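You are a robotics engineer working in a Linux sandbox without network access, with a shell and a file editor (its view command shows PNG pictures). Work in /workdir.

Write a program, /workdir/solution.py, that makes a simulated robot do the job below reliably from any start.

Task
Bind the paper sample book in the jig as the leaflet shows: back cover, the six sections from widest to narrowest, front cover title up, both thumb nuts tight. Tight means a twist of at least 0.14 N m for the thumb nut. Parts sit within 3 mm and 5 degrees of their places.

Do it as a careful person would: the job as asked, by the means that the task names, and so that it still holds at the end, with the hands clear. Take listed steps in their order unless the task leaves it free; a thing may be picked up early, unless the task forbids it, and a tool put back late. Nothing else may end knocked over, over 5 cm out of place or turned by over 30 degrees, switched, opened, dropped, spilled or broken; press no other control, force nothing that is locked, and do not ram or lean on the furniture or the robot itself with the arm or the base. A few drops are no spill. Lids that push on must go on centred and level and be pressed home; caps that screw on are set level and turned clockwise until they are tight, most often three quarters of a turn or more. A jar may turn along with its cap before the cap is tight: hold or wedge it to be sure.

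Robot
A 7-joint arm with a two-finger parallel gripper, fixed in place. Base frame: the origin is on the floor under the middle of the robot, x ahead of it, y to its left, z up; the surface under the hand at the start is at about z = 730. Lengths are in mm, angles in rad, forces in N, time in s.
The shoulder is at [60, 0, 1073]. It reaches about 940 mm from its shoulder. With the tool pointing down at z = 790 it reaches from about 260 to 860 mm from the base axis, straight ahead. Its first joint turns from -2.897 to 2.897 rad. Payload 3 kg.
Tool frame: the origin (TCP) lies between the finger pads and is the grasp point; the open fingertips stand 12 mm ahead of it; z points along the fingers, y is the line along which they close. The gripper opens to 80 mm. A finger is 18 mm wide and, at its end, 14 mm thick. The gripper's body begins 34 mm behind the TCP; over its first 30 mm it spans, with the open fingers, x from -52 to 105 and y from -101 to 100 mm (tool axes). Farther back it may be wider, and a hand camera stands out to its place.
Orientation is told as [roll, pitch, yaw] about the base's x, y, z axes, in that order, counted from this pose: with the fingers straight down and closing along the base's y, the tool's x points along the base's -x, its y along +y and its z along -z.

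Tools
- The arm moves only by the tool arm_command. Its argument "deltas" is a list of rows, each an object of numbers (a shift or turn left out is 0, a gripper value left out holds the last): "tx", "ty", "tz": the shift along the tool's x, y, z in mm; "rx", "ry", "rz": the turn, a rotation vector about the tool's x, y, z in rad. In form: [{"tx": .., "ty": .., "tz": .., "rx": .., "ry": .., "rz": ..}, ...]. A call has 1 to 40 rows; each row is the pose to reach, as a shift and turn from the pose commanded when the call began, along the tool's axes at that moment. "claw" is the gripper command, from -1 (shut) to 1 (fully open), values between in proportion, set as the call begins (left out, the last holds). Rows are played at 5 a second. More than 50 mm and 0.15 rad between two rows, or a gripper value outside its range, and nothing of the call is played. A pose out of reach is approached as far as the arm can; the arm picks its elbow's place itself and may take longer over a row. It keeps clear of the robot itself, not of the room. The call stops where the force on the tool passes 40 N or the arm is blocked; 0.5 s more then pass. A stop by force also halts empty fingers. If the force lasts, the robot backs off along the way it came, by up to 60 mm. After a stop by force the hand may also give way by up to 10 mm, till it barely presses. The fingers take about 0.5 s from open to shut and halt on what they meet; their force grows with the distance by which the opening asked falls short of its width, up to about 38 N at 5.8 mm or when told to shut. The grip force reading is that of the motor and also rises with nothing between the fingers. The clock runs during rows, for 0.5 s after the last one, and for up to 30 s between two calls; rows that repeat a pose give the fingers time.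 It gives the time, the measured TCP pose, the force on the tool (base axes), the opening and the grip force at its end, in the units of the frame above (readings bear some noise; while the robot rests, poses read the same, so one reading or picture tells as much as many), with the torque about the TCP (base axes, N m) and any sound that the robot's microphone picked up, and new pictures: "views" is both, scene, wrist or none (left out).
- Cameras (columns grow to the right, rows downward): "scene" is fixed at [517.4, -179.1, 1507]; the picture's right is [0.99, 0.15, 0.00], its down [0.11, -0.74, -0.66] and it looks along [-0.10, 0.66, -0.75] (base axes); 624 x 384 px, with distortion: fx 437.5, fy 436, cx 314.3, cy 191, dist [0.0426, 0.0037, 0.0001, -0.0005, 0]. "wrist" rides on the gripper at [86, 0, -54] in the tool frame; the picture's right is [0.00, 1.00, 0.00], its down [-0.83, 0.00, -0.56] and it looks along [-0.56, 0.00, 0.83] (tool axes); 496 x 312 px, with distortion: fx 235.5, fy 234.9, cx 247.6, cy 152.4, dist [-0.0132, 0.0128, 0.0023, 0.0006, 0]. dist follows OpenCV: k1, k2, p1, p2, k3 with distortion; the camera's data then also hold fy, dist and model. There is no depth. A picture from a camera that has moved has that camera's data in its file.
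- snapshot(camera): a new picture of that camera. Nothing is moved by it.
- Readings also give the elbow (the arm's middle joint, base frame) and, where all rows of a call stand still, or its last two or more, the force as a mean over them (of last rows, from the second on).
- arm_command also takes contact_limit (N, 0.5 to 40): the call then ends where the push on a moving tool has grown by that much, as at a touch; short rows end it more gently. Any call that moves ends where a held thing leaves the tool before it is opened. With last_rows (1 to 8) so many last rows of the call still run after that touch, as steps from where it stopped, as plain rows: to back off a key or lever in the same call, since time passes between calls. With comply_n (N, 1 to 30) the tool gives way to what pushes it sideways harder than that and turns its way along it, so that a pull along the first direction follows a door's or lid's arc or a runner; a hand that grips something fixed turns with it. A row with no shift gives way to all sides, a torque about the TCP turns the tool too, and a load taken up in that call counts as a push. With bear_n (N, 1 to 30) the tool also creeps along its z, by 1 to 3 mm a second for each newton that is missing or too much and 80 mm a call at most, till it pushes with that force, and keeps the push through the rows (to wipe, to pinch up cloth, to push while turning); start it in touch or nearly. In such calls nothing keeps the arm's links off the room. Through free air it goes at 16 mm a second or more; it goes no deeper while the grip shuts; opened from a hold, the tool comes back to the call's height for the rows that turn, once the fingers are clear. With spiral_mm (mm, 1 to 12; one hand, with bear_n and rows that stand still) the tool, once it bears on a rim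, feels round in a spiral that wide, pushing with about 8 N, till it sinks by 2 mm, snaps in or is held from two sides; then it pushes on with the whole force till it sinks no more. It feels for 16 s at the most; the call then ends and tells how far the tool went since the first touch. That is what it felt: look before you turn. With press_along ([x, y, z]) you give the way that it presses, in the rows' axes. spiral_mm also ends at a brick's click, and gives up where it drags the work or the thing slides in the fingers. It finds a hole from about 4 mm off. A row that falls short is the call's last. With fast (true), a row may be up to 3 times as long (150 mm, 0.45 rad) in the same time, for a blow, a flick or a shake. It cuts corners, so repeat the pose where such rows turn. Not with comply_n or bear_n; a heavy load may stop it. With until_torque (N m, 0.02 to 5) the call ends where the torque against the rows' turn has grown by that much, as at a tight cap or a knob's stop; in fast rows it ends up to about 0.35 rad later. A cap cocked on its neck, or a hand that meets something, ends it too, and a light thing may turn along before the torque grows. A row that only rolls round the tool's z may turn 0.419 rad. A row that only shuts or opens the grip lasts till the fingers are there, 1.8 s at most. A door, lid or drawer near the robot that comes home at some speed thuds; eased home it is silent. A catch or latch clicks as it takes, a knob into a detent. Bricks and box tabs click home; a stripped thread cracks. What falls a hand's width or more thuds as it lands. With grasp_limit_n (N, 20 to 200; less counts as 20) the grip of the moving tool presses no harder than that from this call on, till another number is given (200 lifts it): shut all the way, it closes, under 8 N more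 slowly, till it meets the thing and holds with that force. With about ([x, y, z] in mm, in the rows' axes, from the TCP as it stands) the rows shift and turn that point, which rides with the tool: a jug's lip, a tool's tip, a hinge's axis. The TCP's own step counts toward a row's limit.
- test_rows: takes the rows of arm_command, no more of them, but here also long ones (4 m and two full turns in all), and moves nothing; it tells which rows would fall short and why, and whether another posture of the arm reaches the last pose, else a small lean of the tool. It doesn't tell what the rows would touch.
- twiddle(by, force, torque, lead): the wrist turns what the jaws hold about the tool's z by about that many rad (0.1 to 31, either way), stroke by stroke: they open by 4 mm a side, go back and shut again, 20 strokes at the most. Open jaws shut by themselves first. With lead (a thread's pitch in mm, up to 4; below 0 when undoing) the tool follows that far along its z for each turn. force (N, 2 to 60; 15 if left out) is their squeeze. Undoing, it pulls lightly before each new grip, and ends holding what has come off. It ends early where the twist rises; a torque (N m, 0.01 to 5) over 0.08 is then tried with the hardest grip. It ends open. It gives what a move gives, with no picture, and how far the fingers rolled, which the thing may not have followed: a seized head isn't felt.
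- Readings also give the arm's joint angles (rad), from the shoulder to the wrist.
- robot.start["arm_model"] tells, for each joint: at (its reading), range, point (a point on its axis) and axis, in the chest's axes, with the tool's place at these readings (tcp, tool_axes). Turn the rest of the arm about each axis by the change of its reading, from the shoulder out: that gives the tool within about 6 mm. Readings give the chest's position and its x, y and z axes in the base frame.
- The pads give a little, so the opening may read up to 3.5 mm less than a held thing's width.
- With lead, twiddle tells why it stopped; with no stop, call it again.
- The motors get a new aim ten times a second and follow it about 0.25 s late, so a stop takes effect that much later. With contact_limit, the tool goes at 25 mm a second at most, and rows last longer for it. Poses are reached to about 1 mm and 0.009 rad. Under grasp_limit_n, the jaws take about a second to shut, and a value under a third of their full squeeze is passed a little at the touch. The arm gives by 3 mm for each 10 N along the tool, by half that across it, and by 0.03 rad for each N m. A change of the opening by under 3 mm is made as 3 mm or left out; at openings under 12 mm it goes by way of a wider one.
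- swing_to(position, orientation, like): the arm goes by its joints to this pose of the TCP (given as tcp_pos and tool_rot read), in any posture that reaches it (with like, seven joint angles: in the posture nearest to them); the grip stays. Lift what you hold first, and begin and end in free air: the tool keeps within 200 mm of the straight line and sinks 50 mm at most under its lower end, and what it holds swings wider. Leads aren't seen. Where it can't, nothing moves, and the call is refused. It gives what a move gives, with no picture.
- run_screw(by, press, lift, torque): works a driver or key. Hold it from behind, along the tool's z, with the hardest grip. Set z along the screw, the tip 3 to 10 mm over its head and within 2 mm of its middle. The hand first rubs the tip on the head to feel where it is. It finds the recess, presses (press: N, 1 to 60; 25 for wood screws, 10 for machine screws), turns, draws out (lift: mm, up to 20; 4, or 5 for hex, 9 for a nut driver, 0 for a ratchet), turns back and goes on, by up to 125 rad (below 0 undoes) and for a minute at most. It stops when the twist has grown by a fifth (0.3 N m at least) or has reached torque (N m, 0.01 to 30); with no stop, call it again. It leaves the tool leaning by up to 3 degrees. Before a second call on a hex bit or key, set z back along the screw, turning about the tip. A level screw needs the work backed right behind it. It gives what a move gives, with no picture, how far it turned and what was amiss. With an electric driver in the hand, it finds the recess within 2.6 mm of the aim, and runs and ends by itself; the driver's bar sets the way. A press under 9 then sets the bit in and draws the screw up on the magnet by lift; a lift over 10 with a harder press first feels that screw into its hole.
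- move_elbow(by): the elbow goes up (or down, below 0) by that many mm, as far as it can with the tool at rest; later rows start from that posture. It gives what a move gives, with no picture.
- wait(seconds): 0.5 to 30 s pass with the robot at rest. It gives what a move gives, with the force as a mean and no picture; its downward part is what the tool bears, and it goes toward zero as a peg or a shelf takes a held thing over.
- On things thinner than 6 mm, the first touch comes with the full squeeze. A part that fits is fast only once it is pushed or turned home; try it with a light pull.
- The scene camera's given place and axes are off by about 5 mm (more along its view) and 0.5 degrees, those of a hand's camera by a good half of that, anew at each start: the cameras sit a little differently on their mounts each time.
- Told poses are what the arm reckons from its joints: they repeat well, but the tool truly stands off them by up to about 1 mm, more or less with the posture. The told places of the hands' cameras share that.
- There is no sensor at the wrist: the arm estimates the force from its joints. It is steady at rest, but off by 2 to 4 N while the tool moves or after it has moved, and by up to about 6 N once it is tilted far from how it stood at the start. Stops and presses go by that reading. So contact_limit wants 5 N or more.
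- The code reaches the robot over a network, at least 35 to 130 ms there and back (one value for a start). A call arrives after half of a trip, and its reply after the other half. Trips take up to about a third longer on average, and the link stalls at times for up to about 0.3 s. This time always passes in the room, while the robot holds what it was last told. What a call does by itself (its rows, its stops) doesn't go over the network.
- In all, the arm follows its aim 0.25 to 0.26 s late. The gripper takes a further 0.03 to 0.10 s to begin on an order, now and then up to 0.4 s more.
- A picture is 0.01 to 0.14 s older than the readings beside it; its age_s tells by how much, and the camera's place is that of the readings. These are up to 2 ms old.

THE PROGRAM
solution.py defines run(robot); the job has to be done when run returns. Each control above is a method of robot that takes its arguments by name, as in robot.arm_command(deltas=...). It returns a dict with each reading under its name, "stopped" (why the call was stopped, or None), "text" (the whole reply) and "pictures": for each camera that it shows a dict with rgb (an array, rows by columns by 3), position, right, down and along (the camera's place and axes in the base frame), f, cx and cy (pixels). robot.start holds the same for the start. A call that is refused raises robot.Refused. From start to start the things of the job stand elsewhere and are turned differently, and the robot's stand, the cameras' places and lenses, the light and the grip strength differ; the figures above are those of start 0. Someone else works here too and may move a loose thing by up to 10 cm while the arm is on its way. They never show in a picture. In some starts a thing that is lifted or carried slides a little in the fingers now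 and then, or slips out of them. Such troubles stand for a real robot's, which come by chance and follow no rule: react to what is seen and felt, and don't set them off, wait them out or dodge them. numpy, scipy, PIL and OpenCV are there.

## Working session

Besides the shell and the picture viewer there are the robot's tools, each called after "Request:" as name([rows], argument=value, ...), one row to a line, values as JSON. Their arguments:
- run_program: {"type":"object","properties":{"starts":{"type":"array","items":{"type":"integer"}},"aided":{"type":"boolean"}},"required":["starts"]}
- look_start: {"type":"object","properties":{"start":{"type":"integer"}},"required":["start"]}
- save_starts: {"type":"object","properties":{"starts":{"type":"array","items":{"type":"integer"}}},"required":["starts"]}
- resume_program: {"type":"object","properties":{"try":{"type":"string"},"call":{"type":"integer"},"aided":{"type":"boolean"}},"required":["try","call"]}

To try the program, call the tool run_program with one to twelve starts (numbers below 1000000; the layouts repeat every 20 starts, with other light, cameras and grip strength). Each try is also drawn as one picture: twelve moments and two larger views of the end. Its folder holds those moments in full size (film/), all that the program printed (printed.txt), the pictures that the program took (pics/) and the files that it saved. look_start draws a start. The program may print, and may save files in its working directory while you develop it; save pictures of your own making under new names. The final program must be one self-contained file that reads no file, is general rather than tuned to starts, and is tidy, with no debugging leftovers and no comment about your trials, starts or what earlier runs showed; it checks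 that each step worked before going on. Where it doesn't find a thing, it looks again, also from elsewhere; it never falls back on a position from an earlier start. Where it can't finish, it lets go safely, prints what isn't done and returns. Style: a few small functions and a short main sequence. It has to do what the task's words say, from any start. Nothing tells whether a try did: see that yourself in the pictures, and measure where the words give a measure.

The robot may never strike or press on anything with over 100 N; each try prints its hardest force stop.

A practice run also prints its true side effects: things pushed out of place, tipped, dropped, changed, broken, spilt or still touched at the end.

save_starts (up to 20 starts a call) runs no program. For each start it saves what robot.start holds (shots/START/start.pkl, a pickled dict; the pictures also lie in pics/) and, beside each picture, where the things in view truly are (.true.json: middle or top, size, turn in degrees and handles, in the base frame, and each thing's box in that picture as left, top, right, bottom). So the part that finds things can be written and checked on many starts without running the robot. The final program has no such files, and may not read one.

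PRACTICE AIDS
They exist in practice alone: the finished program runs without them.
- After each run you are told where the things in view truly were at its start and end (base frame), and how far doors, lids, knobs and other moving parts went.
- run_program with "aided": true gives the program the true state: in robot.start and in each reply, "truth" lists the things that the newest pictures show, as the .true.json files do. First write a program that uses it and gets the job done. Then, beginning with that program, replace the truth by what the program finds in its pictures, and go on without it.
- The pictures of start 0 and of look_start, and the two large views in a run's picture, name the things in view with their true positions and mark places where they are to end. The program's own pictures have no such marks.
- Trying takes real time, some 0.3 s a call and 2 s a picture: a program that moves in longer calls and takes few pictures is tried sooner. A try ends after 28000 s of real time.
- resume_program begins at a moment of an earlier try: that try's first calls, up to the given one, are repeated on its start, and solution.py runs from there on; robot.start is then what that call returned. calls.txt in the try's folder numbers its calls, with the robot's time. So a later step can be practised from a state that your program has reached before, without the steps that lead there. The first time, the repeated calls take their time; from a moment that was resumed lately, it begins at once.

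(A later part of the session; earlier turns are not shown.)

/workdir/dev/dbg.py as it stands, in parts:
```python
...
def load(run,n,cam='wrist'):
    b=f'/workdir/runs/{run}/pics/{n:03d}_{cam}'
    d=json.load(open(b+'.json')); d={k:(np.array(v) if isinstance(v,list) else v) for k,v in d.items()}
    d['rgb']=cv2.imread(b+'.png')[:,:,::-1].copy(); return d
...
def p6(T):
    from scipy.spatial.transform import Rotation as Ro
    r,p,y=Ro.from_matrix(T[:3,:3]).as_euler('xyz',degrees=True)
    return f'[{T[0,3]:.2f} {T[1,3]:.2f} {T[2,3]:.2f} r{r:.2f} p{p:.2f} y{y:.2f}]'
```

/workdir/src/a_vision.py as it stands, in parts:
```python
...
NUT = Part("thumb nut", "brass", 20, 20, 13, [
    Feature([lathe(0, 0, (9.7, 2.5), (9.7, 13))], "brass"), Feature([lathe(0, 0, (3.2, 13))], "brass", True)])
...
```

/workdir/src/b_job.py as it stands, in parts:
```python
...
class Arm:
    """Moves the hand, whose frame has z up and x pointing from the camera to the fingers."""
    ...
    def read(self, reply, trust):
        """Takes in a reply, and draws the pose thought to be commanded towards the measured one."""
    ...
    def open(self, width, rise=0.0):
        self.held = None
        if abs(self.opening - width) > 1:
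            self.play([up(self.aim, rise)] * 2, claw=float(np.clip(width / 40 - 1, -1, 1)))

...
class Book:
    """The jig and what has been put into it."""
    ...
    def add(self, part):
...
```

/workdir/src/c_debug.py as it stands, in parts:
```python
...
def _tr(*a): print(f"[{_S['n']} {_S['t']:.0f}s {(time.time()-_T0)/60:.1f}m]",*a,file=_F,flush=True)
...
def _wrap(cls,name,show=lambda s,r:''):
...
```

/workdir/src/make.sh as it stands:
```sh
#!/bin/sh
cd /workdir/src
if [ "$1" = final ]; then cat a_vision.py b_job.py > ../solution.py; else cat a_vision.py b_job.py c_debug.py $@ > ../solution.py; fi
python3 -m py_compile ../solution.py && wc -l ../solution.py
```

```bash
cd /workdir/src; sed -n 420,600p b_job.py; echo ------; cat c_debug.py; echo -----; cat quick.py; echo ----; cat offs.py; ls /workdir /workdir/dev /workdir/runs | head -120
```

```text
            view = arm.look()
            held = confirm(part, arm.load, [view], NUT_IN_HAND if part is NUT else IN_HAND)
            arm.grip = inv(arm.hand) @ held
            blocked = self.stack(self.layers if landmark is JIG else [])
            blocked += [carry(held, solid) for feature in part.features for solid in feature.solids]
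            where = levelled(confirm(landmark, where, [view.without(blocked)], STANDING), where[2, 3])
            if misfit(held, where @ offset) < 0.55 and abs(step_to(held, where @ offset)[2]) < 1.8:
                break
            arm.settle(where @ offset @ inv(arm.grip), 0.45, 10)
        return where

    def lay(self, part):
        """Threads a layer on the posts, or sets the back cover between the stops."""
        arm = self.arm
        place = self.seat @ place_of(part)
        self.fetch(part, self.jig @ place)
        entry = levelled(place, JIG.height if part is BACK else POST_TIP)
        arm.travel(self.jig @ up(entry, 15) @ inv(arm.grip))
        for _ in range(3):
            self.jig = self.align(JIG, self.jig, up(entry, 3))
            if self.sink(JIG_FLOOR + place[2, 3]):
                arm.open(part.width + 8, 1.5)
                return
            arm.move(up(arm.aim, JIG_FLOOR + entry[2, 3] + 8 - arm.load[2, 3]), 5)
        raise Setback(f"the {part.name} won't go in")

    def sink(self, level):
        """Lowers the held layer until it, or a fingertip, is just over the level. Returns whether it got there."""
        arm = self.arm

        def gap():
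            return min(arm.hand[2, 3] - FINGERTIP, arm.load[2, 3]) - level

        caught = arm.lower(min(16, gap() + 0.6)) > 1.8  # past the posts' tips and the shoulders under their threads
        for feel in (True, True, False):
            if not self.kept_grip():
                return False
            if not (feel and caught and gap() > 1.2):
                break
            arm.feel_in()
        if gap() > 5:
            arm.lower(gap() - 3, 3)
        if 1.2 < gap() < 6:
            arm.lower(gap() + 0.6, 0.6)
        return gap() < 1.3

    def kept_grip(self):
        """Whether the held part is still where it was in the fingers, not pushed up or tipped by a post."""
        arm = self.arm
        change = step_to(arm.load, fit(arm.held, arm.load, [arm.look()], IN_HAND)[0])
        arm.grip = arm.grip @ nudge(change)
        return change[2] + POST_X * abs(change[4]) < 3

    def add(self, part):
        for _ in range(TRIES):
            self.attempt(self.lay, part)
            if self.holds(part):
                self.layers.append(part)
                self.bench.loose.remove(part)
                return
        raise Unfinished(f"the {part.name} isn't in its place")

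    def post(self, x):
        return self.jig @ self.seat @ pose(x, POST_Y)

    def start_nut(self, x):
        """Sets a nut over the tip of a post and screws it down. Returns whether it came tight."""
        arm, post = self.arm, self.post(x)
        fastened = [carry(up(self.post(other), BOOK_HEIGHT), NUT.body) for other in self.nuts]
        self.fetch(NUT, post, fastened + self.stack(self.layers))
        post = min((post @ pose(yaw=yaw) for yaw in np.arange(4) * np.pi / 2),
                   key=lambda post: abs(twist(post @ inv(arm.grip)) - 0.4))
        arm.travel(up(post, POST_TIP + 15) @ inv(arm.grip))
        for _ in range(3):
            post = self.align(posts(BOOK_HEIGHT, [(0, 0)]), post, pose(z=POST_TIP + 3))
            arm.lower(9.5, 0.5)
            sunk = JIG_FLOOR + POST_TIP - arm.load[2, 3]
            if 2 < sunk < 5.2:
                return self.tighten(post)
            if sunk <= 2:  # it stands on the tip, which tells how it sits in the fingers
                arm.grip = up(arm.grip, sunk - 0.4)
            arm.move(up(arm.aim, JIG_FLOOR + POST_TIP + 10 - arm.load[2, 3]), 5)
        raise Setback("the nut won't go on its post")

    def tighten(self, post):
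        arm = self.arm
        arm.held = None
        for _ in range(6):
            stopped = arm.read(arm.robot.twiddle(by=12, force=15, torque=TORQUE, lead=1), 1)
            if stopped:
                return "rose to the torque" in stopped
            lowest = grasp_pose(NUT, up(post, BOOK_HEIGHT))[2, 3]
            arm.settle(pose(*post[:2, 3], max(arm.hand[2, 3], lowest), heading(arm.hand)), 0.7)
        return False

    def retighten(self, nut):
        """Goes on with a nut that is on its post."""
        arm = self.arm
        arm.travel(up(grasp_pose(NUT, nut), 14), 1)
        arm.open(NUT.width + 10)
        if arm.lower(14, 2) > 3:
            raise Setback("the fingers can't get down beside the nut")
        return self.tighten(levelled(nut, JIG_FLOOR))

    def nut_on(self, x):
        """The pose of the nut on a post, or None."""
        views = self.look(self.layers)
        nut, support = fit(NUT, up(self.post(x), BOOK_HEIGHT + 2), views, [0.8, 0.8, 3, 0.001, 0.001, 0.001])
        return nut if support.min() > 0.5 else None

    def fasten(self, x):
        nut = None
        for _ in range(TRIES):
            tight = self.attempt(self.start_nut, x) if nut is None else self.attempt(self.retighten, nut)
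            nut = self.nut_on(x)
            if tight and nut is not None and nut[2, 3] < JIG_FLOOR + BOOK_HEIGHT + 2:
                self.nuts.append(x)
                self.bench.last_seen.pop(NUT)
                return
        raise Unfinished("a thumb nut isn't tight")

    def attempt(self, step, *arguments):
        """Runs a step. After a setback, the hand puts back what it holds and lets go."""
        try:
            return step(*arguments)
        except Setback as setback:
            print(f"Setback: {setback}")
            self.let_go()
            return None

    def let_go(self):
        arm = self.arm
        try:
            if arm.held:
                return self.bench.set_down()
        except Setback as setback:
            print(f"Setback: {setback}")
        arm.open(min(80, max(arm.opening + 8, 20)))

    def left_to_do(self):
        return [part.name for part in LAYERS[len(self.layers):]] + ["thumb nut"] * (2 - len(self.nuts))


def run(robot):
    arm = Arm(robot)
    book = Book(arm, Bench(arm))
    try:
        book.prepare()
        for part in LAYERS:
            book.add(part)
        for x in (-POST_X, POST_X):
            book.fasten(x)
        print("The book is bound.")
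    except (Unfinished, Setback, robot.Refused) as reason:
        print(f"Stopped: {reason}. Not done: {', '.join(book.left_to_do())}.")
        book.let_go()
    arm.move(up(arm.aim, max(0, TABLE + 200 - arm.aim[2, 3])))
------


# ---- development hooks ----
import sys, pickle, time
_T0=time.time(); _TRUE={}
sys.path.insert(0,'/workdir/dev')
import dbg
from dbg import p6
np.set_printoptions(precision=2,suppress=True,linewidth=200)
_M=sys.modules.get(__name__)
_F=open('trace.txt','w'); _S={'n':0,'t':0,'arm':None,'pic':0}; _LOG=[]
def _tr(*a): print(f"[{_S['n']} {_S['t']:.0f}s {(time.time()-_T0)/60:.1f}m]",*a,file=_F,flush=True)
def _truth(items):
    _S['truth']=items
    for t in items:
        key=(tuple(t['centre']),t['yaw'],t['tilt']); olds=_TRUE.setdefault(t['name'],[])
        same=lambda o: norm(np.subtract(o[0],key[0]))<1.8 and abs(o[1]-key[1])<1.5 and abs(o[2]-key[2])<1.5
        if not any(same(o) for o in olds[-(3 if 'nut' in t['name'] else 1):]):
            if olds: _tr('    TRUE',t['name'],*key)
            olds.append(key)
class _R:
    def __init__(s,r): s.r=r; s.start=r.start; s.Refused=r.Refused
    def __getattr__(s,k):
        f=getattr(s.r,k)
        def g(**kw):
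            r=f(**kw); _S['n']+=1; _S['t']=r.get('time',_S['t']) or _S['t']
            if r.get('stopped'): _tr('STOP',k,r['stopped'][:110],r.get('tcp_pos'),r.get('force'),r.get('gripper_width'))
            extra={a:b for a,b in r.items() if a not in ('stopped','text','time','tcp_pos','tool_rot','force','wrist_torque','gripper_width','grip_force','joint angles','elbow','chest position','chest axes','pictures','truth','taken','mean force','stops so far') and not a.startswith(('joints allow','stopped in'))}
            if extra: _tr('EXTRA',k,extra)
            if 'spiral_mm' in kw or k=='twiddle': _tr('TEXT',' | '.join(l for l in r['text'].split('\n') if not l.startswith(('chest','elbow','joint','mean','wrist_t','time')))[:600])
            if k=='snapshot': _truth(r.get('truth') or [])
            return r
        return g
_look=Arm.look
def _look2(s):
    v=_look(s); v.picture['n']=_S['n']
    pickle.dump((_S['n'],{**v.picture,'rgb':(v.picture['rgb']*s.tint).round().astype(np.uint8),'tint':s.tint,'truth':_S.get('truth')},s.hand,s.opening,s.mount,s.held and s.held.name,s.grip),open('views.pkl','ab')); return v
Arm.look=_look2
_fit=fit; _Q=[0]
def fit(part,guess,views,slack,mount_slack=None):
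    w,s=_fit(part,guess,views,slack,mount_slack)
    if not _Q[0]:
        d=step_to(guess,w); _tr('  fit',part.name,p6(w),'d',np.r_[d[:3],np.degrees(d[3:])],s)
        pickle.dump(([v.picture.get('n') for v in views],part.name,guess,w,s,views[0].hidden),open('fits.pkl','ab'))
    return w,s
_rec=recognise
def recognise(view,part,middle,reach,levels,slacks=(LYING,)):
    _Q[0]+=1; sc,w=_rec(view,part,middle,reach,levels,slacks); _Q[0]-=1
    if w is not None or reach<150: _tr('  recognise',part.name,'tumbled' if len(slacks)>1 else '',f'{sc:.2f}',w is not None and p6(w))
    return sc,w
def _wrap(cls,name,show=lambda s,r:''):
    f=getattr(cls,name)
    def g(s,*a,**k):
        args=[x.name if isinstance(x,Part) else round(x,1) for x in a if isinstance(x,(Part,int,float))]
        if name not in ('lower','close_on'): _tr(name,*args)
        try: r=f(s,*a,**k)
        except Setback as e: _tr('  !! in',name,e); raise
        if show(s,r): _tr('  ->',name,*args,show(s,r))
        return r
    setattr(cls,name,g)
_wrap(Arm,'lower',lambda s,r:f'left {r:.1f} z {s.hand[2,3]:.1f}'); _wrap(Arm,'close_on',lambda s,r:f'{s.opening} {p6(s.grip)}')
_wrap(Bench,'overview',lambda s,r:s.leaflet is not None and p6(s.leaflet))
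for _n in ('find','draw','take'): _wrap(Bench,_n)
_wrap(Book,'calibrate',lambda s,r:p6(s.arm.mount)); _wrap(Book,'holds',lambda s,r:f'{r} seat {p6(s.seat)}'); _wrap(Book,'align',lambda s,r:'grip '+p6(s.arm.grip))
_wrap(Arm,'feel_in',lambda s,r:p6(s.hand))
for _n in ('lay','fasten','let_go','retighten'): _wrap(Book,_n)
_wrap(Book,'sink',lambda s,r:f'{r}')
_run=run
def run(robot): import os; _tr(os.getcwd()); _truth(robot.start.get('truth') or []); _run(_R(robot))
-----
def _tighten(s,post):
    s.arm.held=None
    st=s.arm.read(s.arm.robot.twiddle(by=4.5,force=15,torque=TORQUE,lead=1),1)
    return not st
Book.tighten=_tighten
_non=Book.nut_on
def _nut_on(s,x):
    n=_non(s,x)
    return None if n is None else levelled(n,788)
Book.nut_on=_nut_on
----
_al=Book.align; _done=set(); _rng=np.random.default_rng()
def _align(s,landmark,where,offset):
    w=_al(s,landmark,where,offset); part=s.arm.held; key=(part.name,len(s.nuts))
    if int(abs(s.arm.robot.start['tcp_pos'][0])*10)%2==0 and key not in _done:
        _done.add(key)
        r={'back cover':1.6,'yellow section':2.4,'pink section':2.0,'thumb nut':[1.5,3.0][len(s.nuts)]}.get(part.name,1.15)
        a=_rng.uniform(0,6.28); _tr('INJECT',r,round(a,1)); s.arm.settle(pose(r*np.cos(a),r*np.sin(a))@s.arm.hand,0.35)
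    return w
Book.align=_align
/workdir:
__pycache__
dev
pics
runs
shots
solution.py
src
start0
v

/workdir/dev:
__pycache__
base.py
col.py
colS.pkl
data.py
dbg.py
fit0.py
gains.pkl
j1.py
l1.py
l2.py
m1.py
m2.py
mech.py
mont.py
mounts.pkl
q1.py
q2.py
q3.py
q4.py
q5.py
q6.py
r1.py
r2.py
r3.py
r3_0.pkl
r3_10.pkl
r3s.py
r4.py
r5.py
r6.py
rv.py
t.py
t1.py
t2.py
v2.py
vis.py

/workdir/runs:
002_start3
003_start0
004_start0
004_start6
005_start0
006_start0
007_start7
008_start0
008_start1
008_start2
008_start3
008_start4
008_start5
008_start6
008_start7
008_start8
008_start9
009_start10
009_start11
009_start12
009_start13
009_start14
009_start15
009_start16
009_start17
009_start18
009_start19
010_start7
011_start7
012_start1
012_start2
012_start3
012_start4
013_start20
013_start25
013_start26
013_start28
013_start30
013_start33
013_start35
013_start37
```

```bash
cd /workdir/src; python3 - <<'E'
s=open('c_debug.py').read()
s=s.replace("for _n in ('find','draw','take'): _wrap(Bench,_n)","for _n in ('find','draw','take','pick','set_down'): _wrap(Bench,_n)\n_wrap(Bench,'choose_grasp',lambda s,r:f'{r and np.array(r)}')")
s=s.replace("            if k=='snapshot':","            if k=='move_elbow': _tr('ELBOW',_S.get('j'),'->',r['joint angles'],r['elbow'])\n            _S['j']=r.get('joint angles') or _S.get('j')\n            if r.get('stopped'): _tr('   joints',_S['j'])\n            if k=='snapshot':")
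open('c_debug.py','w').write(s)
E
cat > drops.py <<'E'
_play=Arm.play; _dropped=set(); _drng=np.random.default_rng(); _carry=[None]
_fetch=Book.fetch
def _fetch2(s,part,target,hidden=()):
    _fetch(s,part,target,hidden); key=(part.name,len(s.nuts))
    _carry[0]=None
    if key not in _dropped:
        _dropped.add(key)
        if part is NUT or _drng.random()<DROP_P: _carry[0]=(target[:2,3].copy(),_drng.uniform(*DROP_R)*norm(target[:2,3]-s.arm.load[:2,3]))
Book.fetch=_fetch2
def _play2(s,frames,trust=0.6,**o):
    if s.held and _carry[0] is not None:
        goal,left=_carry[0]
        near=[i for i,f in enumerate(frames) if norm((f@s.grip)[:2,3]-goal)<=max(left,3)]
        if near:
            _carry[0]=None; k=near[0]; part=s.held
            if k>0: _play(s,frames[:k],trust,**o)
            s.held=None; _tr('DROP',part.name,'left',round(left),p6(s.load))
            _play(s,(frames[k:]+frames[-1:])[:2],claw=float(min(1,(part.width+8)/40-1)))
            s.held=part
            return _play(s,[s.aim]*2,claw=-1.0)
    return _play(s,frames,trust,**o)
Arm.play=_play2
DROP_P,DROP_R=0.5,(0.0,1.0)
E
./make.sh quick.py drops.py; cat /workdir/dev/rv.py; cat /workdir/dev/dbg.py; sed -n 1,60p /workdir/runs/013_start28/trace.txt | cut -c1-200
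```

```text
1145 ../solution.py
from v2 import *
import glob
def stream(f):
    o=[]
    with open(f,'rb') as h:
        while True:
            try: o.append(pickle.load(h))
            except EOFError: return o
PARTS={p.name:p for p in LAYERS+[NUT,JIG]}
def views(run):
    out={}
    for n,pic,hand,op,mount,held,grip in stream(glob.glob(f'/workdir/runs/{run}*/views.pkl')[0] if '/' not in run else run):
        v=mk((0,pic,hand,op),mount,1/pic.get('tint',1)); v.hand=hand; v.held=held; v.grip=grip; v.opening=op; out[n]=v
    return out
def fits(run): return stream(glob.glob(f'/workdir/runs/{run}*/fits.pkl')[0])
def crop(v,pt,r=(40,40),sc=6,items=(),gamma=0.8,text=''):
    c=v.project(np.array(pt,float)).astype(int); im=dbg.overlay(V,v,items,sc=sc,gamma=gamma)
    x0=max(0,c[0]-r[0])*sc;y0=max(0,c[1]-r[1])*sc
    im=im[y0:y0+2*r[1]*sc,x0:x0+2*r[0]*sc].copy(); cv2.putText(im,text,(5,18),0,0.6,(255,255,255),2); return im
import cv2, numpy as np, json, os
def load(run,n,cam='wrist'):
    b=f'/workdir/runs/{run}/pics/{n:03d}_{cam}'
    d=json.load(open(b+'.json')); d={k:(np.array(v) if isinstance(v,list) else v) for k,v in d.items()}
    d['rgb']=cv2.imread(b+'.png')[:,:,::-1].copy(); return d
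def overlay(M,view,items,sc=2,text='',gamma=0.8):
    im=cv2.resize((255*(view.rgb[:,:,::-1]/255)**gamma).astype(np.uint8),None,fx=sc,fy=sc,interpolation=cv2.INTER_CUBIC)
    for part,where in items:
        e=M.Evidence(view,part,where,2)
        if not len(e.pixels): continue
        d,t=e.nearest(0.8)
        for p,o in zip(e.pixels,(abs(d)<0.8)&(t>0.2)):
            cv2.circle(im,tuple(np.round(((p+.5)*sc-.5)*16).astype(int)),14,(0,255,0) if o else (255,0,255),-1,cv2.LINE_AA,4)
    cv2.putText(im,text,(5,18),0,0.55,(255,255,255),3);cv2.putText(im,text,(5,18),0,0.55,(0,0,0),1)
    return im
def tile(ims,out,cols=2):
    ims=list(ims)
    H=max(i.shape[0] for i in ims);W=max(i.shape[1] for i in ims)
    ims=[cv2.copyMakeBorder(i,0,H-i.shape[0],0,W-i.shape[1],0) for i in ims]
    while len(ims)%cols: ims.append(np.zeros_like(ims[0]))
    cv2.imwrite(out,np.vstack([np.hstack(ims[i:i+cols]) for i in range(0,len(ims),cols)]))
def p6(T):
    from scipy.spatial.transform import Rotation as Ro
    r,p,y=Ro.from_matrix(T[:3,:3]).as_euler('xyz',degrees=True)
    return f'[{T[0,3]:.2f} {T[1,3]:.2f} {T[2,3]:.2f} r{r:.2f} p{p:.2f} y{y:.2f}]'
[0 0s 0.0m] /workdir/runs/013_start28
[0 0s 0.0m]     TRUE thumb nut (542.0, 290.0, 745.0) -31.0 0
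[0 0s 0.0m] calibrate
[0 0s 0.0m] overview 0.0
[2 2s 0.1m]   -> overview 0.0 [535.33 610.92 730.00 r0.00 p0.00 y-45.55]
[2 2s 0.1m] find jig
[6 6s 0.3m]   recognise jig  0.99 [423.02 465.15 744.24 r0.03 p-0.13 y134.97]
[11 12s 0.5m]     TRUE binding jig (448.0, 528.0, 739.0) -42.0 0
[14 16s 0.7m]     TRUE binding jig (455.0, 545.0, 739.0) -42.0 0
[29 31s 1.3m]   fit jig [423.30 466.63 744.00 r0.02 p-0.17 y135.58] d [ 0.86 -1.24  0.    0.02 -0.17  0.61] [0.26]
[29 31s 1.3m]   !! in calibrate the views of the jig don't agree
[29 31s 1.3m] let_go
[29 31s 1.3m] calibrate
[29 31s 1.3m] overview 0.0
[32 40s 1.6m]   -> overview 0.0 [535.32 610.92 730.00 r0.00 p0.00 y-45.76]
[32 40s 1.6m] find jig
[36 43s 1.8m]   recognise jig  1.00 [453.71 543.39 744.47 r-0.05 p-0.06 y138.41]
[59 68s 2.8m]   fit jig [454.80 545.19 744.05 r0.06 p0.03 y138.69] d [ 0.38 -2.07  0.05  0.06  0.04  0.28] [0.97]
[59 68s 2.8m] overview 0.2 -0.2
[64 78s 3.2m]   -> overview 0.2 -0.2 [538.45 611.59 730.00 r0.00 p0.00 y-44.72]
[64 78s 3.2m]   -> calibrate [0.96 0.88 2.14 r-0.19 p-0.21 y-0.29]
[64 78s 3.2m] lay back cover
[64 78s 3.2m] take back cover
[64 78s 3.2m] find back cover
[68 85s 3.5m]   recognise back cover  0.75 [175.85 562.74 748.54 r-0.05 p0.05 y-40.88]
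[68 85s 3.5m]   recognise back cover tumbled 0.76 [176.06 563.30 748.08 r-0.65 p0.24 y-40.56]
[68 85s 3.5m]   recognise yellow section  0.91 [231.82 626.74 748.69 r0.00 p-0.04 y-40.97]
[68 85s 3.6m]   recognise red section  0.98 [280.23 681.85 749.09 r-0.00 p-0.01 y-41.10]
[72 96s 3.9m]   fit back cover [176.06 563.18 748.04 r-0.00 p-0.03 y-41.14] d [-0.13  0.47 -0.51  0.05 -0.09 -0.25] [0.86 0.82]
[74 99s 4.1m]   -> lower 14 2 left 0.4 z 758.8
[75 100s 4.1m]   -> close_on back cover 57.4 [-0.16 0.00 -10.76 r-0.00 p-0.15 y179.98]
[78 106s 4.5m] align jig
[79 106s 4.5m]     TRUE back cover (457.0, 545.0, 790.0) -41.0 0
[79 106s 4.5m]   fit back cover [456.24 545.41 763.16 r-0.28 p0.15 y-41.38] d [-0.5   0.23  0.82 -0.04  0.01  0.04] [0.96 0.72]
[79 106s 4.5m]   fit jig [454.50 545.43 744.07 r0.00 p-0.01 y-41.35] d [-0.38 -0.02  0.07  0.   -0.01 -0.04] [0.98]
[81 108s 4.6m]     TRUE back cover (455.0, 544.0, 778.0) -42.0 0
[81 108s 4.6m]   fit back cover [455.19 544.57 750.71 r0.49 p-0.07 y-41.36] d [ 0.91 -0.23  0.05  0.14  0.13  0.02] [0.88 0.88]
[81 108s 4.6m]   fit jig [454.75 545.16 744.07 r0.01 p0.01 y-41.36] d [ 0.36 -0.04  0.07  0.01  0.01 -0.01] [0.97]
[86 111s 4.8m]   fit back cover [455.18 544.70 750.84 r-0.26 p0.32 y-41.48] d [ 0.66  0.43 -0.17 -0.12  0.21 -0.12] [0.91 0.84]
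[86 111s 4.8m]   fit jig [455.14 545.26 744.01 r0.01 p0.02 y-41.39] d [ 0.22  0.33  0.01  0.01  0.02 -0.03] [0.97]
[91 115s 5.0m]   fit back cover [453.65 545.28 751.14 r-0.02 p-0.24 y-40.93] d [-1.22 -0.41 -0.11  0.06 -0.27  0.03] [0.86 0.73]
[91 115s 5.0m]   fit jig [454.55 545.16 744.12 r0.01 p0.01 y-41.35] d [-0.37 -0.47  0.12  0.01  0.01  0.04] [0.98]
[93 116s 5.1m]   fit back cover [454.67 545.05 750.48 r0.12 p-0.03 y-41.29] d [ 0.06  0.09 -0.16 -0.08  0.15  0.1 ] [0.88 0.83]
[93 116s 5.1m]   fit jig [454.63 545.12 744.05 r0.01 p0.00 y-41.36] d [ 0.08  0.03  0.05  0.01  0.   -0.01] [0.97]
[93 116s 5.1m]   -> align jig grip [-0.07 -0.12 -10.33 r-0.05 p0.08 y-179.95]
[93 116s 5.1m] INJECT 1.6 4.3
[97 119s 5.3m] sink 744.0
[98 121s 5.4m]   -> lower 3.9 left 2.0 z 758.3
[99 121s 5.4m]     TRUE back cover (454.0, 544.0, 775.0) -42.0 0
[99 121s 5.4m]   fit back cover [454.27 544.07 748.09 r0.10 p0.19 y-41.38] d [ 0.3  -0.16  0.12 -0.08 -0.01 -0.03] [0.88 0.86]
[99 121s 5.4m] feel_in
[100 138s 6.7m] EXTRA arm_command {'the tool went since the first touch': [-1.6, -1.2, 0.7]}
[100 138s 6.7m] TEXT tcp_pos: [452.7, 543.5, 757.5] | tool_rot: [-0.002, 0.007, 2.419] | force: [1.9, 3.5, 4.3] | gripper_width: 57.4 | grip_force: 23.7 | the tool went since the first touch: [-1.6, -
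[100 138s 6.7m]   -> feel_in [452.70 543.50 757.50 r-0.11 p0.40 y138.60]
[101 138s 6.7m]   fit back cover [453.27 543.34 747.39 r0.12 p-0.58 y-41.47] d [ 0.09  0.27  0.09  0.13 -0.25 -0.1 ] [0.87 0.76]
[101 138s 6.7m] feel_in
[102 150s 7.6m] STOP arm_command stopped in row 2: the force on the tool passed its limit at 40 N (the readings are from after the stop); the c [451.0, 543.6, 756.4] [0.7, -0.4, 1.5] 57.4
[102 150s 7.6m] EXTRA arm_command {'the tool went since the first touch': [-1.8, 0.0, -0.7]}
[102 150s 7.6m] TEXT tcp_pos: [451.0, 543.6, 756.4] | tool_rot: [0.0, -0.003, 2.396] | force: [0.7, -0.4, 1.5] | gripper_width: 57.4 | grip_force: 23.5 | the tool went since the first touch: [-1.8, 0.
[102 150s 7.6m]   -> feel_in [451.00 543.60 756.40 r0.00 p-0.17 y137.28]
```

```bash
cd /workdir; ls shots/0 shots/0/pics start0 2>/dev/null; python3 - <<'E'
import json,glob
for s in (0,7):
    f=glob.glob(f'/workdir/shots/{s}/**/*scene*.true.json',recursive=True)[0]
    d=json.load(open(f))
    items=d if isinstance(d,list) else d.get('things') or d
    for t in items: print(s,{k:v for k,v in t.items() if k not in ('box',)})
E
```

```text
shots/0:
pics
start.pkl

shots/0/pics:
000_scene.json
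000_scene.png
000_scene.true.json
000_wrist.json
000_wrist.png
000_wrist.true.json

start0:
pics
0 {'name': 'binding jig', 'centre': [402.0, 504.0, 739.0], 'size': [170.0, 94.0, 19.0], 'yaw': 128.0, 'tilt': 0, 'foot_top_z': [730.0, 749.0]}
0 {'name': 'back cover', 'centre': [134.0, 593.0, 775.0], 'size': [134.0, 58.0, 53.0], 'yaw': -45.0, 'tilt': 0, 'foot_top_z': [749.0, 802.0]}
0 {'name': 'blue paper section', 'centre': [597.0, 322.0, 752.0], 'size': [130.0, 56.0, 6.0], 'yaw': -39.0, 'tilt': 0, 'foot_top_z': [749.0, 755.0]}
0 {'name': 'green paper section', 'centre': [300.0, 759.0, 752.0], 'size': [130.0, 52.0, 6.0], 'yaw': -45.0, 'tilt': 0, 'foot_top_z': [749.0, 755.0]}
0 {'name': 'yellow paper section', 'centre': [194.0, 653.0, 752.0], 'size': [130.0, 48.0, 6.0], 'yaw': -45.0, 'tilt': 0, 'foot_top_z': [749.0, 755.0]}
0 {'name': 'orange paper section', 'centre': [505.0, 209.0, 752.0], 'size': [130.0, 44.0, 6.0], 'yaw': -39.0, 'tilt': 0, 'foot_top_z': [749.0, 755.0]}
0 {'name': 'pink paper section', 'centre': [648.0, 384.0, 752.0], 'size': [130.0, 40.0, 6.0], 'yaw': -39.0, 'tilt': 0, 'foot_top_z': [749.0, 755.0]}
0 {'name': 'red paper section', 'centre': [246.0, 706.0, 752.0], 'size': [130.0, 36.0, 6.0], 'yaw': -45.0, 'tilt': 0, 'foot_top_z': [749.0, 755.0]}
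0 {'name': 'front cover', 'centre': [549.0, 263.0, 751.0], 'size': [134.0, 32.0, 4.0], 'yaw': -39.0, 'tilt': 0, 'foot_top_z': [749.0, 753.0]}
0 {'name': 'thumb nut', 'centre': [270.0, 593.0, 745.0], 'size': [20.0, 19.0, 13.0], 'yaw': -45.0, 'tilt': 0, 'foot_top_z': [739.0, 752.0]}
0 {'name': 'thumb nut', 'centre': [489.0, 341.0, 745.0], 'size': [20.0, 19.0, 13.0], 'yaw': -39.0, 'tilt': 0, 'foot_top_z': [739.0, 752.0]}
0 {'name': 'left paper board', 'centre': [230.0, 661.0, 739.0], 'size': [190.0, 300.0, 19.0], 'yaw': -45.0, 'tilt': 0, 'foot_top_z': [730.0, 749.0]}
7 {'name': 'binding jig', 'centre': [495.0, 537.0, 739.0], 'size': [170.0, 94.0, 19.0], 'yaw': -45.0, 'tilt': 0, 'foot_top_z': [730.0, 749.0]}
7 {'name': 'back cover', 'centre': [251.0, 623.0, 775.0], 'size': [134.0, 58.0, 53.0], 'yaw': -37.0, 'tilt': 0, 'foot_top_z': [749.0, 802.0]}
7 {'name': 'blue paper section', 'centre': [694.0, 391.0, 752.0], 'size': [130.0, 56.0, 6.0], 'yaw': -49.0, 'tilt': 0, 'foot_top_z': [749.0, 755.0]}
7 {'name': 'green paper section', 'centre': [391.0, 812.0, 752.0], 'size': [130.0, 52.0, 6.0], 'yaw': -37.0, 'tilt': 0, 'foot_top_z': [749.0, 755.0]}
7 {'name': 'yellow paper section', 'centre': [302.0, 691.0, 752.0], 'size': [130.0, 48.0, 6.0], 'yaw': -37.0, 'tilt': 0, 'foot_top_z': [749.0, 755.0]}
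7 {'name': 'orange paper section', 'centre': [583.0, 295.0, 752.0], 'size': [130.0, 44.0, 6.0], 'yaw': -49.0, 'tilt': 0, 'foot_top_z': [749.0, 755.0]}
7 {'name': 'pink paper section', 'centre': [754.0, 443.0, 752.0], 'size': [130.0, 40.0, 6.0], 'yaw': -49.0, 'tilt': 0, 'foot_top_z': [749.0, 755.0]}
7 {'name': 'red paper section', 'centre': [346.0, 751.0, 752.0], 'size': [130.0, 36.0, 6.0], 'yaw': -37.0, 'tilt': 0, 'foot_top_z': [749.0, 755.0]}
7 {'name': 'front cover', 'centre': [636.0, 341.0, 751.0], 'size': [134.0, 32.0, 4.0], 'yaw': -49.0, 'tilt': 0, 'foot_top_z': [749.0, 753.0]}
7 {'name': 'thumb nut', 'centre': [386.0, 643.0, 745.0], 'size': [20.0, 19.0, 13.0], 'yaw': -37.0, 'tilt': 0, 'foot_top_z': [739.0, 752.0]}
7 {'name': 'thumb nut', 'centre': [590.0, 428.0, 745.0], 'size': [20.0, 19.0, 13.0], 'yaw': -49.0, 'tilt': 0, 'foot_top_z': [739.0, 752.0]}
7 {'name': 'left paper board', 'centre': [337.0, 704.0, 739.0], 'size': [190.0, 300.0, 19.0], 'yaw': -37.0, 'tilt': 0, 'foot_top_z': [730.0, 749.0]}
7 {'name': 'right paper board', 'centre': [655.0, 383.0, 739.0], 'size': [190.0, 300.0, 19.0], 'yaw': -49.0, 'tilt': 0, 'foot_top_z': [730.0, 749.0]}
```

View /workdir/start0/pics/000_scene.png

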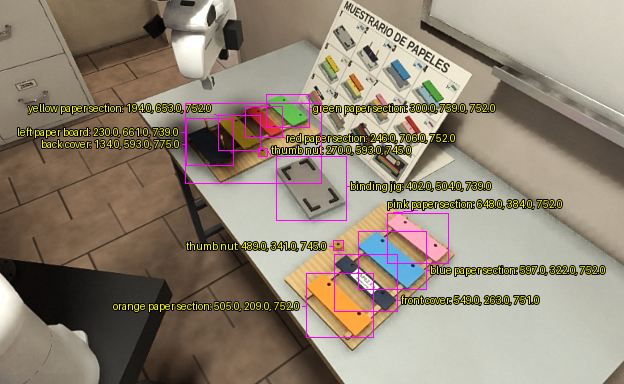

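Request:
run_program(starts=[33,37,25,35], aided=true)

```text
start 33: the program ran to its end; ended at 763 s after 575 calls; force stops 0; side effects: none; picture: runs/014_start33/film.png
truly, at the start (base frame, mm): binding jig middle [374.0, 544.0, 739.0], turned 38.0 degrees; back cover middle [74.0, 647.0, 775.0], turned -55.0 degrees; blue paper section middle [579.0, 361.0, 752.0], turned -38.0 degrees; green paper section middle [267.0, 782.0, 752.0], turned -55.0 degrees; yellow paper section middle [144.0, 696.0, 752.0], turned -55.0 degrees; orange paper section middle [490.0, 246.0, 752.0], turned -38.0 degrees; pink paper section middle [628.0, 425.0, 752.0], turned -38.0 degrees; red paper section middle [204.0, 739.0, 752.0], turned -55.0 degrees; front cover middle [533.0, 301.0, 751.0], turned -38.0 degrees; thumb nut middle [208.0, 624.0, 745.0], turned -55.0 degrees; thumb nut middle [470.0, 378.0, 745.0], turned -38.0 degrees; left paper board middle [181.0, 697.0, 739.0], turned -55.0 degrees
truly, at the end (base frame, mm): binding jig middle [374.0, 544.0, 739.0], turned 38.0 degrees; back cover middle [374.0, 544.0, 770.0], turned -142.0 degrees; blue paper section middle [375.0, 544.0, 751.0], turned -143.0 degrees; green paper section middle [376.0, 542.0, 757.0], turned -143.0 degrees; yellow paper section middle [377.0, 540.0, 763.0], turned -142.0 degrees; orange paper section middle [379.0, 538.0, 769.0], turned -142.0 degrees; pink paper section middle [379.0, 537.0, 775.0], turned 38.0 degrees; red paper section middle [380.0, 535.0, 781.0], turned -142.0 degrees; front cover middle [382.0, 533.0, 786.0], turned -142.0 degrees; thumb nut middle [418.0, 553.0, 800.0], turned 12.0 degrees; thumb nut middle [430.0,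 518.0, 740.0], turned 39.0 degrees; left paper board middle [181.0, 697.0, 739.0], turned -55.0 degrees; right paper board middle [543.0, 347.0, 739.0], turned -38.0 degrees; sample book leaflet middle [518.0, 774.0, 863.0], turned -45.0 degrees
Setback: the back cover slipped out of the fingers
Setback: the yellow section slipped out of the fingers
Setback: the orange section slipped out of the fingers
Setback: the pink section slipped out of the fingers
Setback: the thumb nut slipped out of the fingers
Stopped: the thumb nut can't be found. Not done: thumb nut.

start 37: the program ran to its end; ended at 392 s after 257 calls; force stops 0; side effects: none; picture: runs/014_start37/film.png
truly, at the start (base frame, mm): binding jig middle [367.0, 439.0, 739.0], turned -168.0 degrees; back cover middle [131.0, 518.0, 775.0], turned -44.0 degrees; blue paper section middle [583.0, 272.0, 752.0], turned -63.0 degrees; green paper section middle [295.0, 686.0, 752.0], turned -44.0 degrees; yellow paper section middle [190.0, 579.0, 752.0], turned -44.0 degrees; orange paper section middle [453.0, 206.0, 752.0], turned -63.0 degrees; pink paper section middle [654.0, 309.0, 752.0], turned -63.0 degrees; red paper section middle [242.0, 632.0, 752.0], turned -44.0 degrees; front cover middle [515.0, 238.0, 751.0], turned -63.0 degrees; thumb nut middle [266.0, 520.0, 745.0], turned -44.0 degrees; thumb nut middle [491.0, 333.0, 745.0], turned -63.0 degrees; right paper board middle [543.0, 275.0, 739.0], turned -63.0 degrees
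truly, at the end (base frame, mm): binding jig middle [367.0, 439.0, 739.0], turned -168.0 degrees; back cover middle [246.0, 477.0, 775.0], turned 167.0 degrees; blue paper section middle [583.0, 272.0, 752.0], turned -63.0 degrees; green paper section middle [294.0, 688.0, 752.0], turned -44.0 degrees; yellow paper section middle [189.0, 580.0, 752.0], turned -47.0 degrees; orange paper section middle [453.0, 206.0, 752.0], turned -63.0 degrees; red paper section middle [241.0, 634.0, 752.0], turned -44.0 degrees; front cover middle [515.0, 238.0, 751.0], turned -63.0 degrees; thumb nut middle [265.0, 523.0, 745.0], turned -16.0 degrees; thumb nut middle [491.0, 333.0, 745.0], turned -63.0 degrees; right paper board middle [543.0, 275.0, 739.0], turned -63.0 degrees; left paper board middle [225.0, 590.0, 739.0], turned -44.0 degrees; sample book leaflet middle [590.0, 633.0, 863.0], turned -45.0 degrees
Setback: the back cover slipped out of the fingers
Setback: the fingers can't get down beside the back cover
Setback: the fingers can't get down beside the back cover
Setback: the fingers can't get down beside the back cover
Setback: the fingers can't get down beside the back cover
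Setback: the fingers can't get down beside the back cover
Setback: the fingers can't get down beside the back cover
Setback: the back cover slipped out of the fingers
Stopped: the back cover isn't in its place. Not done: back cover, blue section, green section, yellow section, orange section, pink section, red section, front cover, thumb nut, thumb nut.

start 25: the program ran to its end; ended at 748 s after 547 calls; force stops 0; side effects: none; picture: runs/014_start25/film.png
truly, at the start (base frame, mm): binding jig middle [391.0, 528.0, 739.0], turned -32.0 degrees; back cover middle [131.0, 600.0, 775.0], turned -45.0 degrees; blue paper section middle [579.0, 335.0, 752.0], turned -38.0 degrees; green paper section middle [296.0, 767.0, 752.0], turned -45.0 degrees; yellow paper section middle [191.0, 661.0, 752.0], turned -45.0 degrees; orange paper section middle [489.0, 220.0, 752.0], turned -38.0 degrees; pink paper section middle [628.0, 398.0, 752.0], turned -38.0 degrees; red paper section middle [243.0, 713.0, 752.0], turned -45.0 degrees; front cover middle [532.0, 275.0, 751.0], turned -38.0 degrees; thumb nut middle [266.0, 601.0, 745.0], turned -45.0 degrees; thumb nut middle [470.0, 352.0, 745.0], turned -38.0 degrees; right paper board middle [542.0, 321.0, 739.0], turned -38.0 degrees
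truly, at the end (base frame, mm): 
Setback: the back cover slipped out of the fingers
Setback: the blue section slipped out of the fingers
Setback: the blue section won't go in
Setback: the thumb nut slipped out of the fingers
Stopped: the thumb nut can't be found. Not done: thumb nut.

start 35: the program ran to its end; ended at 810 s after 609 calls; force stops 0; side effects: none; picture: runs/014_start35/film.png
truly, at the start (base frame, mm): binding jig middle [386.0, 553.0, 739.0], turned -164.0 degrees; back cover middle [121.0, 675.0, 775.0], turned -59.0 degrees; blue paper section middle [578.0, 417.0, 752.0], turned -40.0 degrees; green paper section middle [323.0, 796.0, 752.0], turned -59.0 degrees; yellow paper section middle [194.0, 719.0, 752.0], turned -59.0 degrees; orange paper section middle [484.0, 305.0, 752.0], turned -40.0 degrees; pink paper section middle [629.0, 478.0, 752.0], turned -40.0 degrees; red paper section middle [258.0, 757.0, 752.0], turned -59.0 degrees; front cover middle [529.0, 359.0, 751.0], turned -40.0 degrees; thumb nut middle [253.0, 642.0, 745.0], turned -59.0 degrees; thumb nut middle [472.0, 460.0, 745.0], turned -147.0 degrees; right paper board middle [541.0, 404.0, 739.0], turned -40.0 degrees
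truly, at the end (base frame, mm): binding jig middle [386.0, 553.0, 739.0], turned -164.0 degrees; back cover middle [387.0, 553.0, 770.0], turned 16.0 degrees; blue paper section middle [387.0, 554.0, 751.0], turned 16.0 degrees; green paper section middle [386.0, 556.0, 757.0], turned 16.0 degrees; yellow paper section middle [386.0, 557.0, 763.0], turned 16.0 degrees; orange paper section middle [385.0, 559.0, 769.0], turned 16.0 degrees; pink paper section middle [384.0, 562.0, 775.0], turned 16.0 degrees; red paper section middle [384.0, 564.0, 781.0], turned 16.0 degrees; front cover middle [383.0, 565.0, 786.0], turned 15.0 degrees; thumb nut middle [312.0, 592.0, 740.0], turned 22.0 degrees; thumb nut middle [343.0, 561.0, 800.0], turned 10.0 degrees; left paper board middle [230.0, 717.0, 739.0], turned -59.0 degrees; right paper board middle [541.0, 404.0, 739.0], turned -40.0 degrees; sample book leaflet middle [585.0, 767.0, 863.0], turned -44.0 degrees
Setback: the back cover slipped out of the fingers
Setback: the blue section slipped out of the fingers
Setback: the green section slipped out of the fingers
Setback: the pink section slipped out of the fingers
Setback: the red section slipped out of the fingers
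Setback: the thumb nut slipped out of the fingers
Stopped: the thumb nut can't be found. Not done: thumb nut.
```

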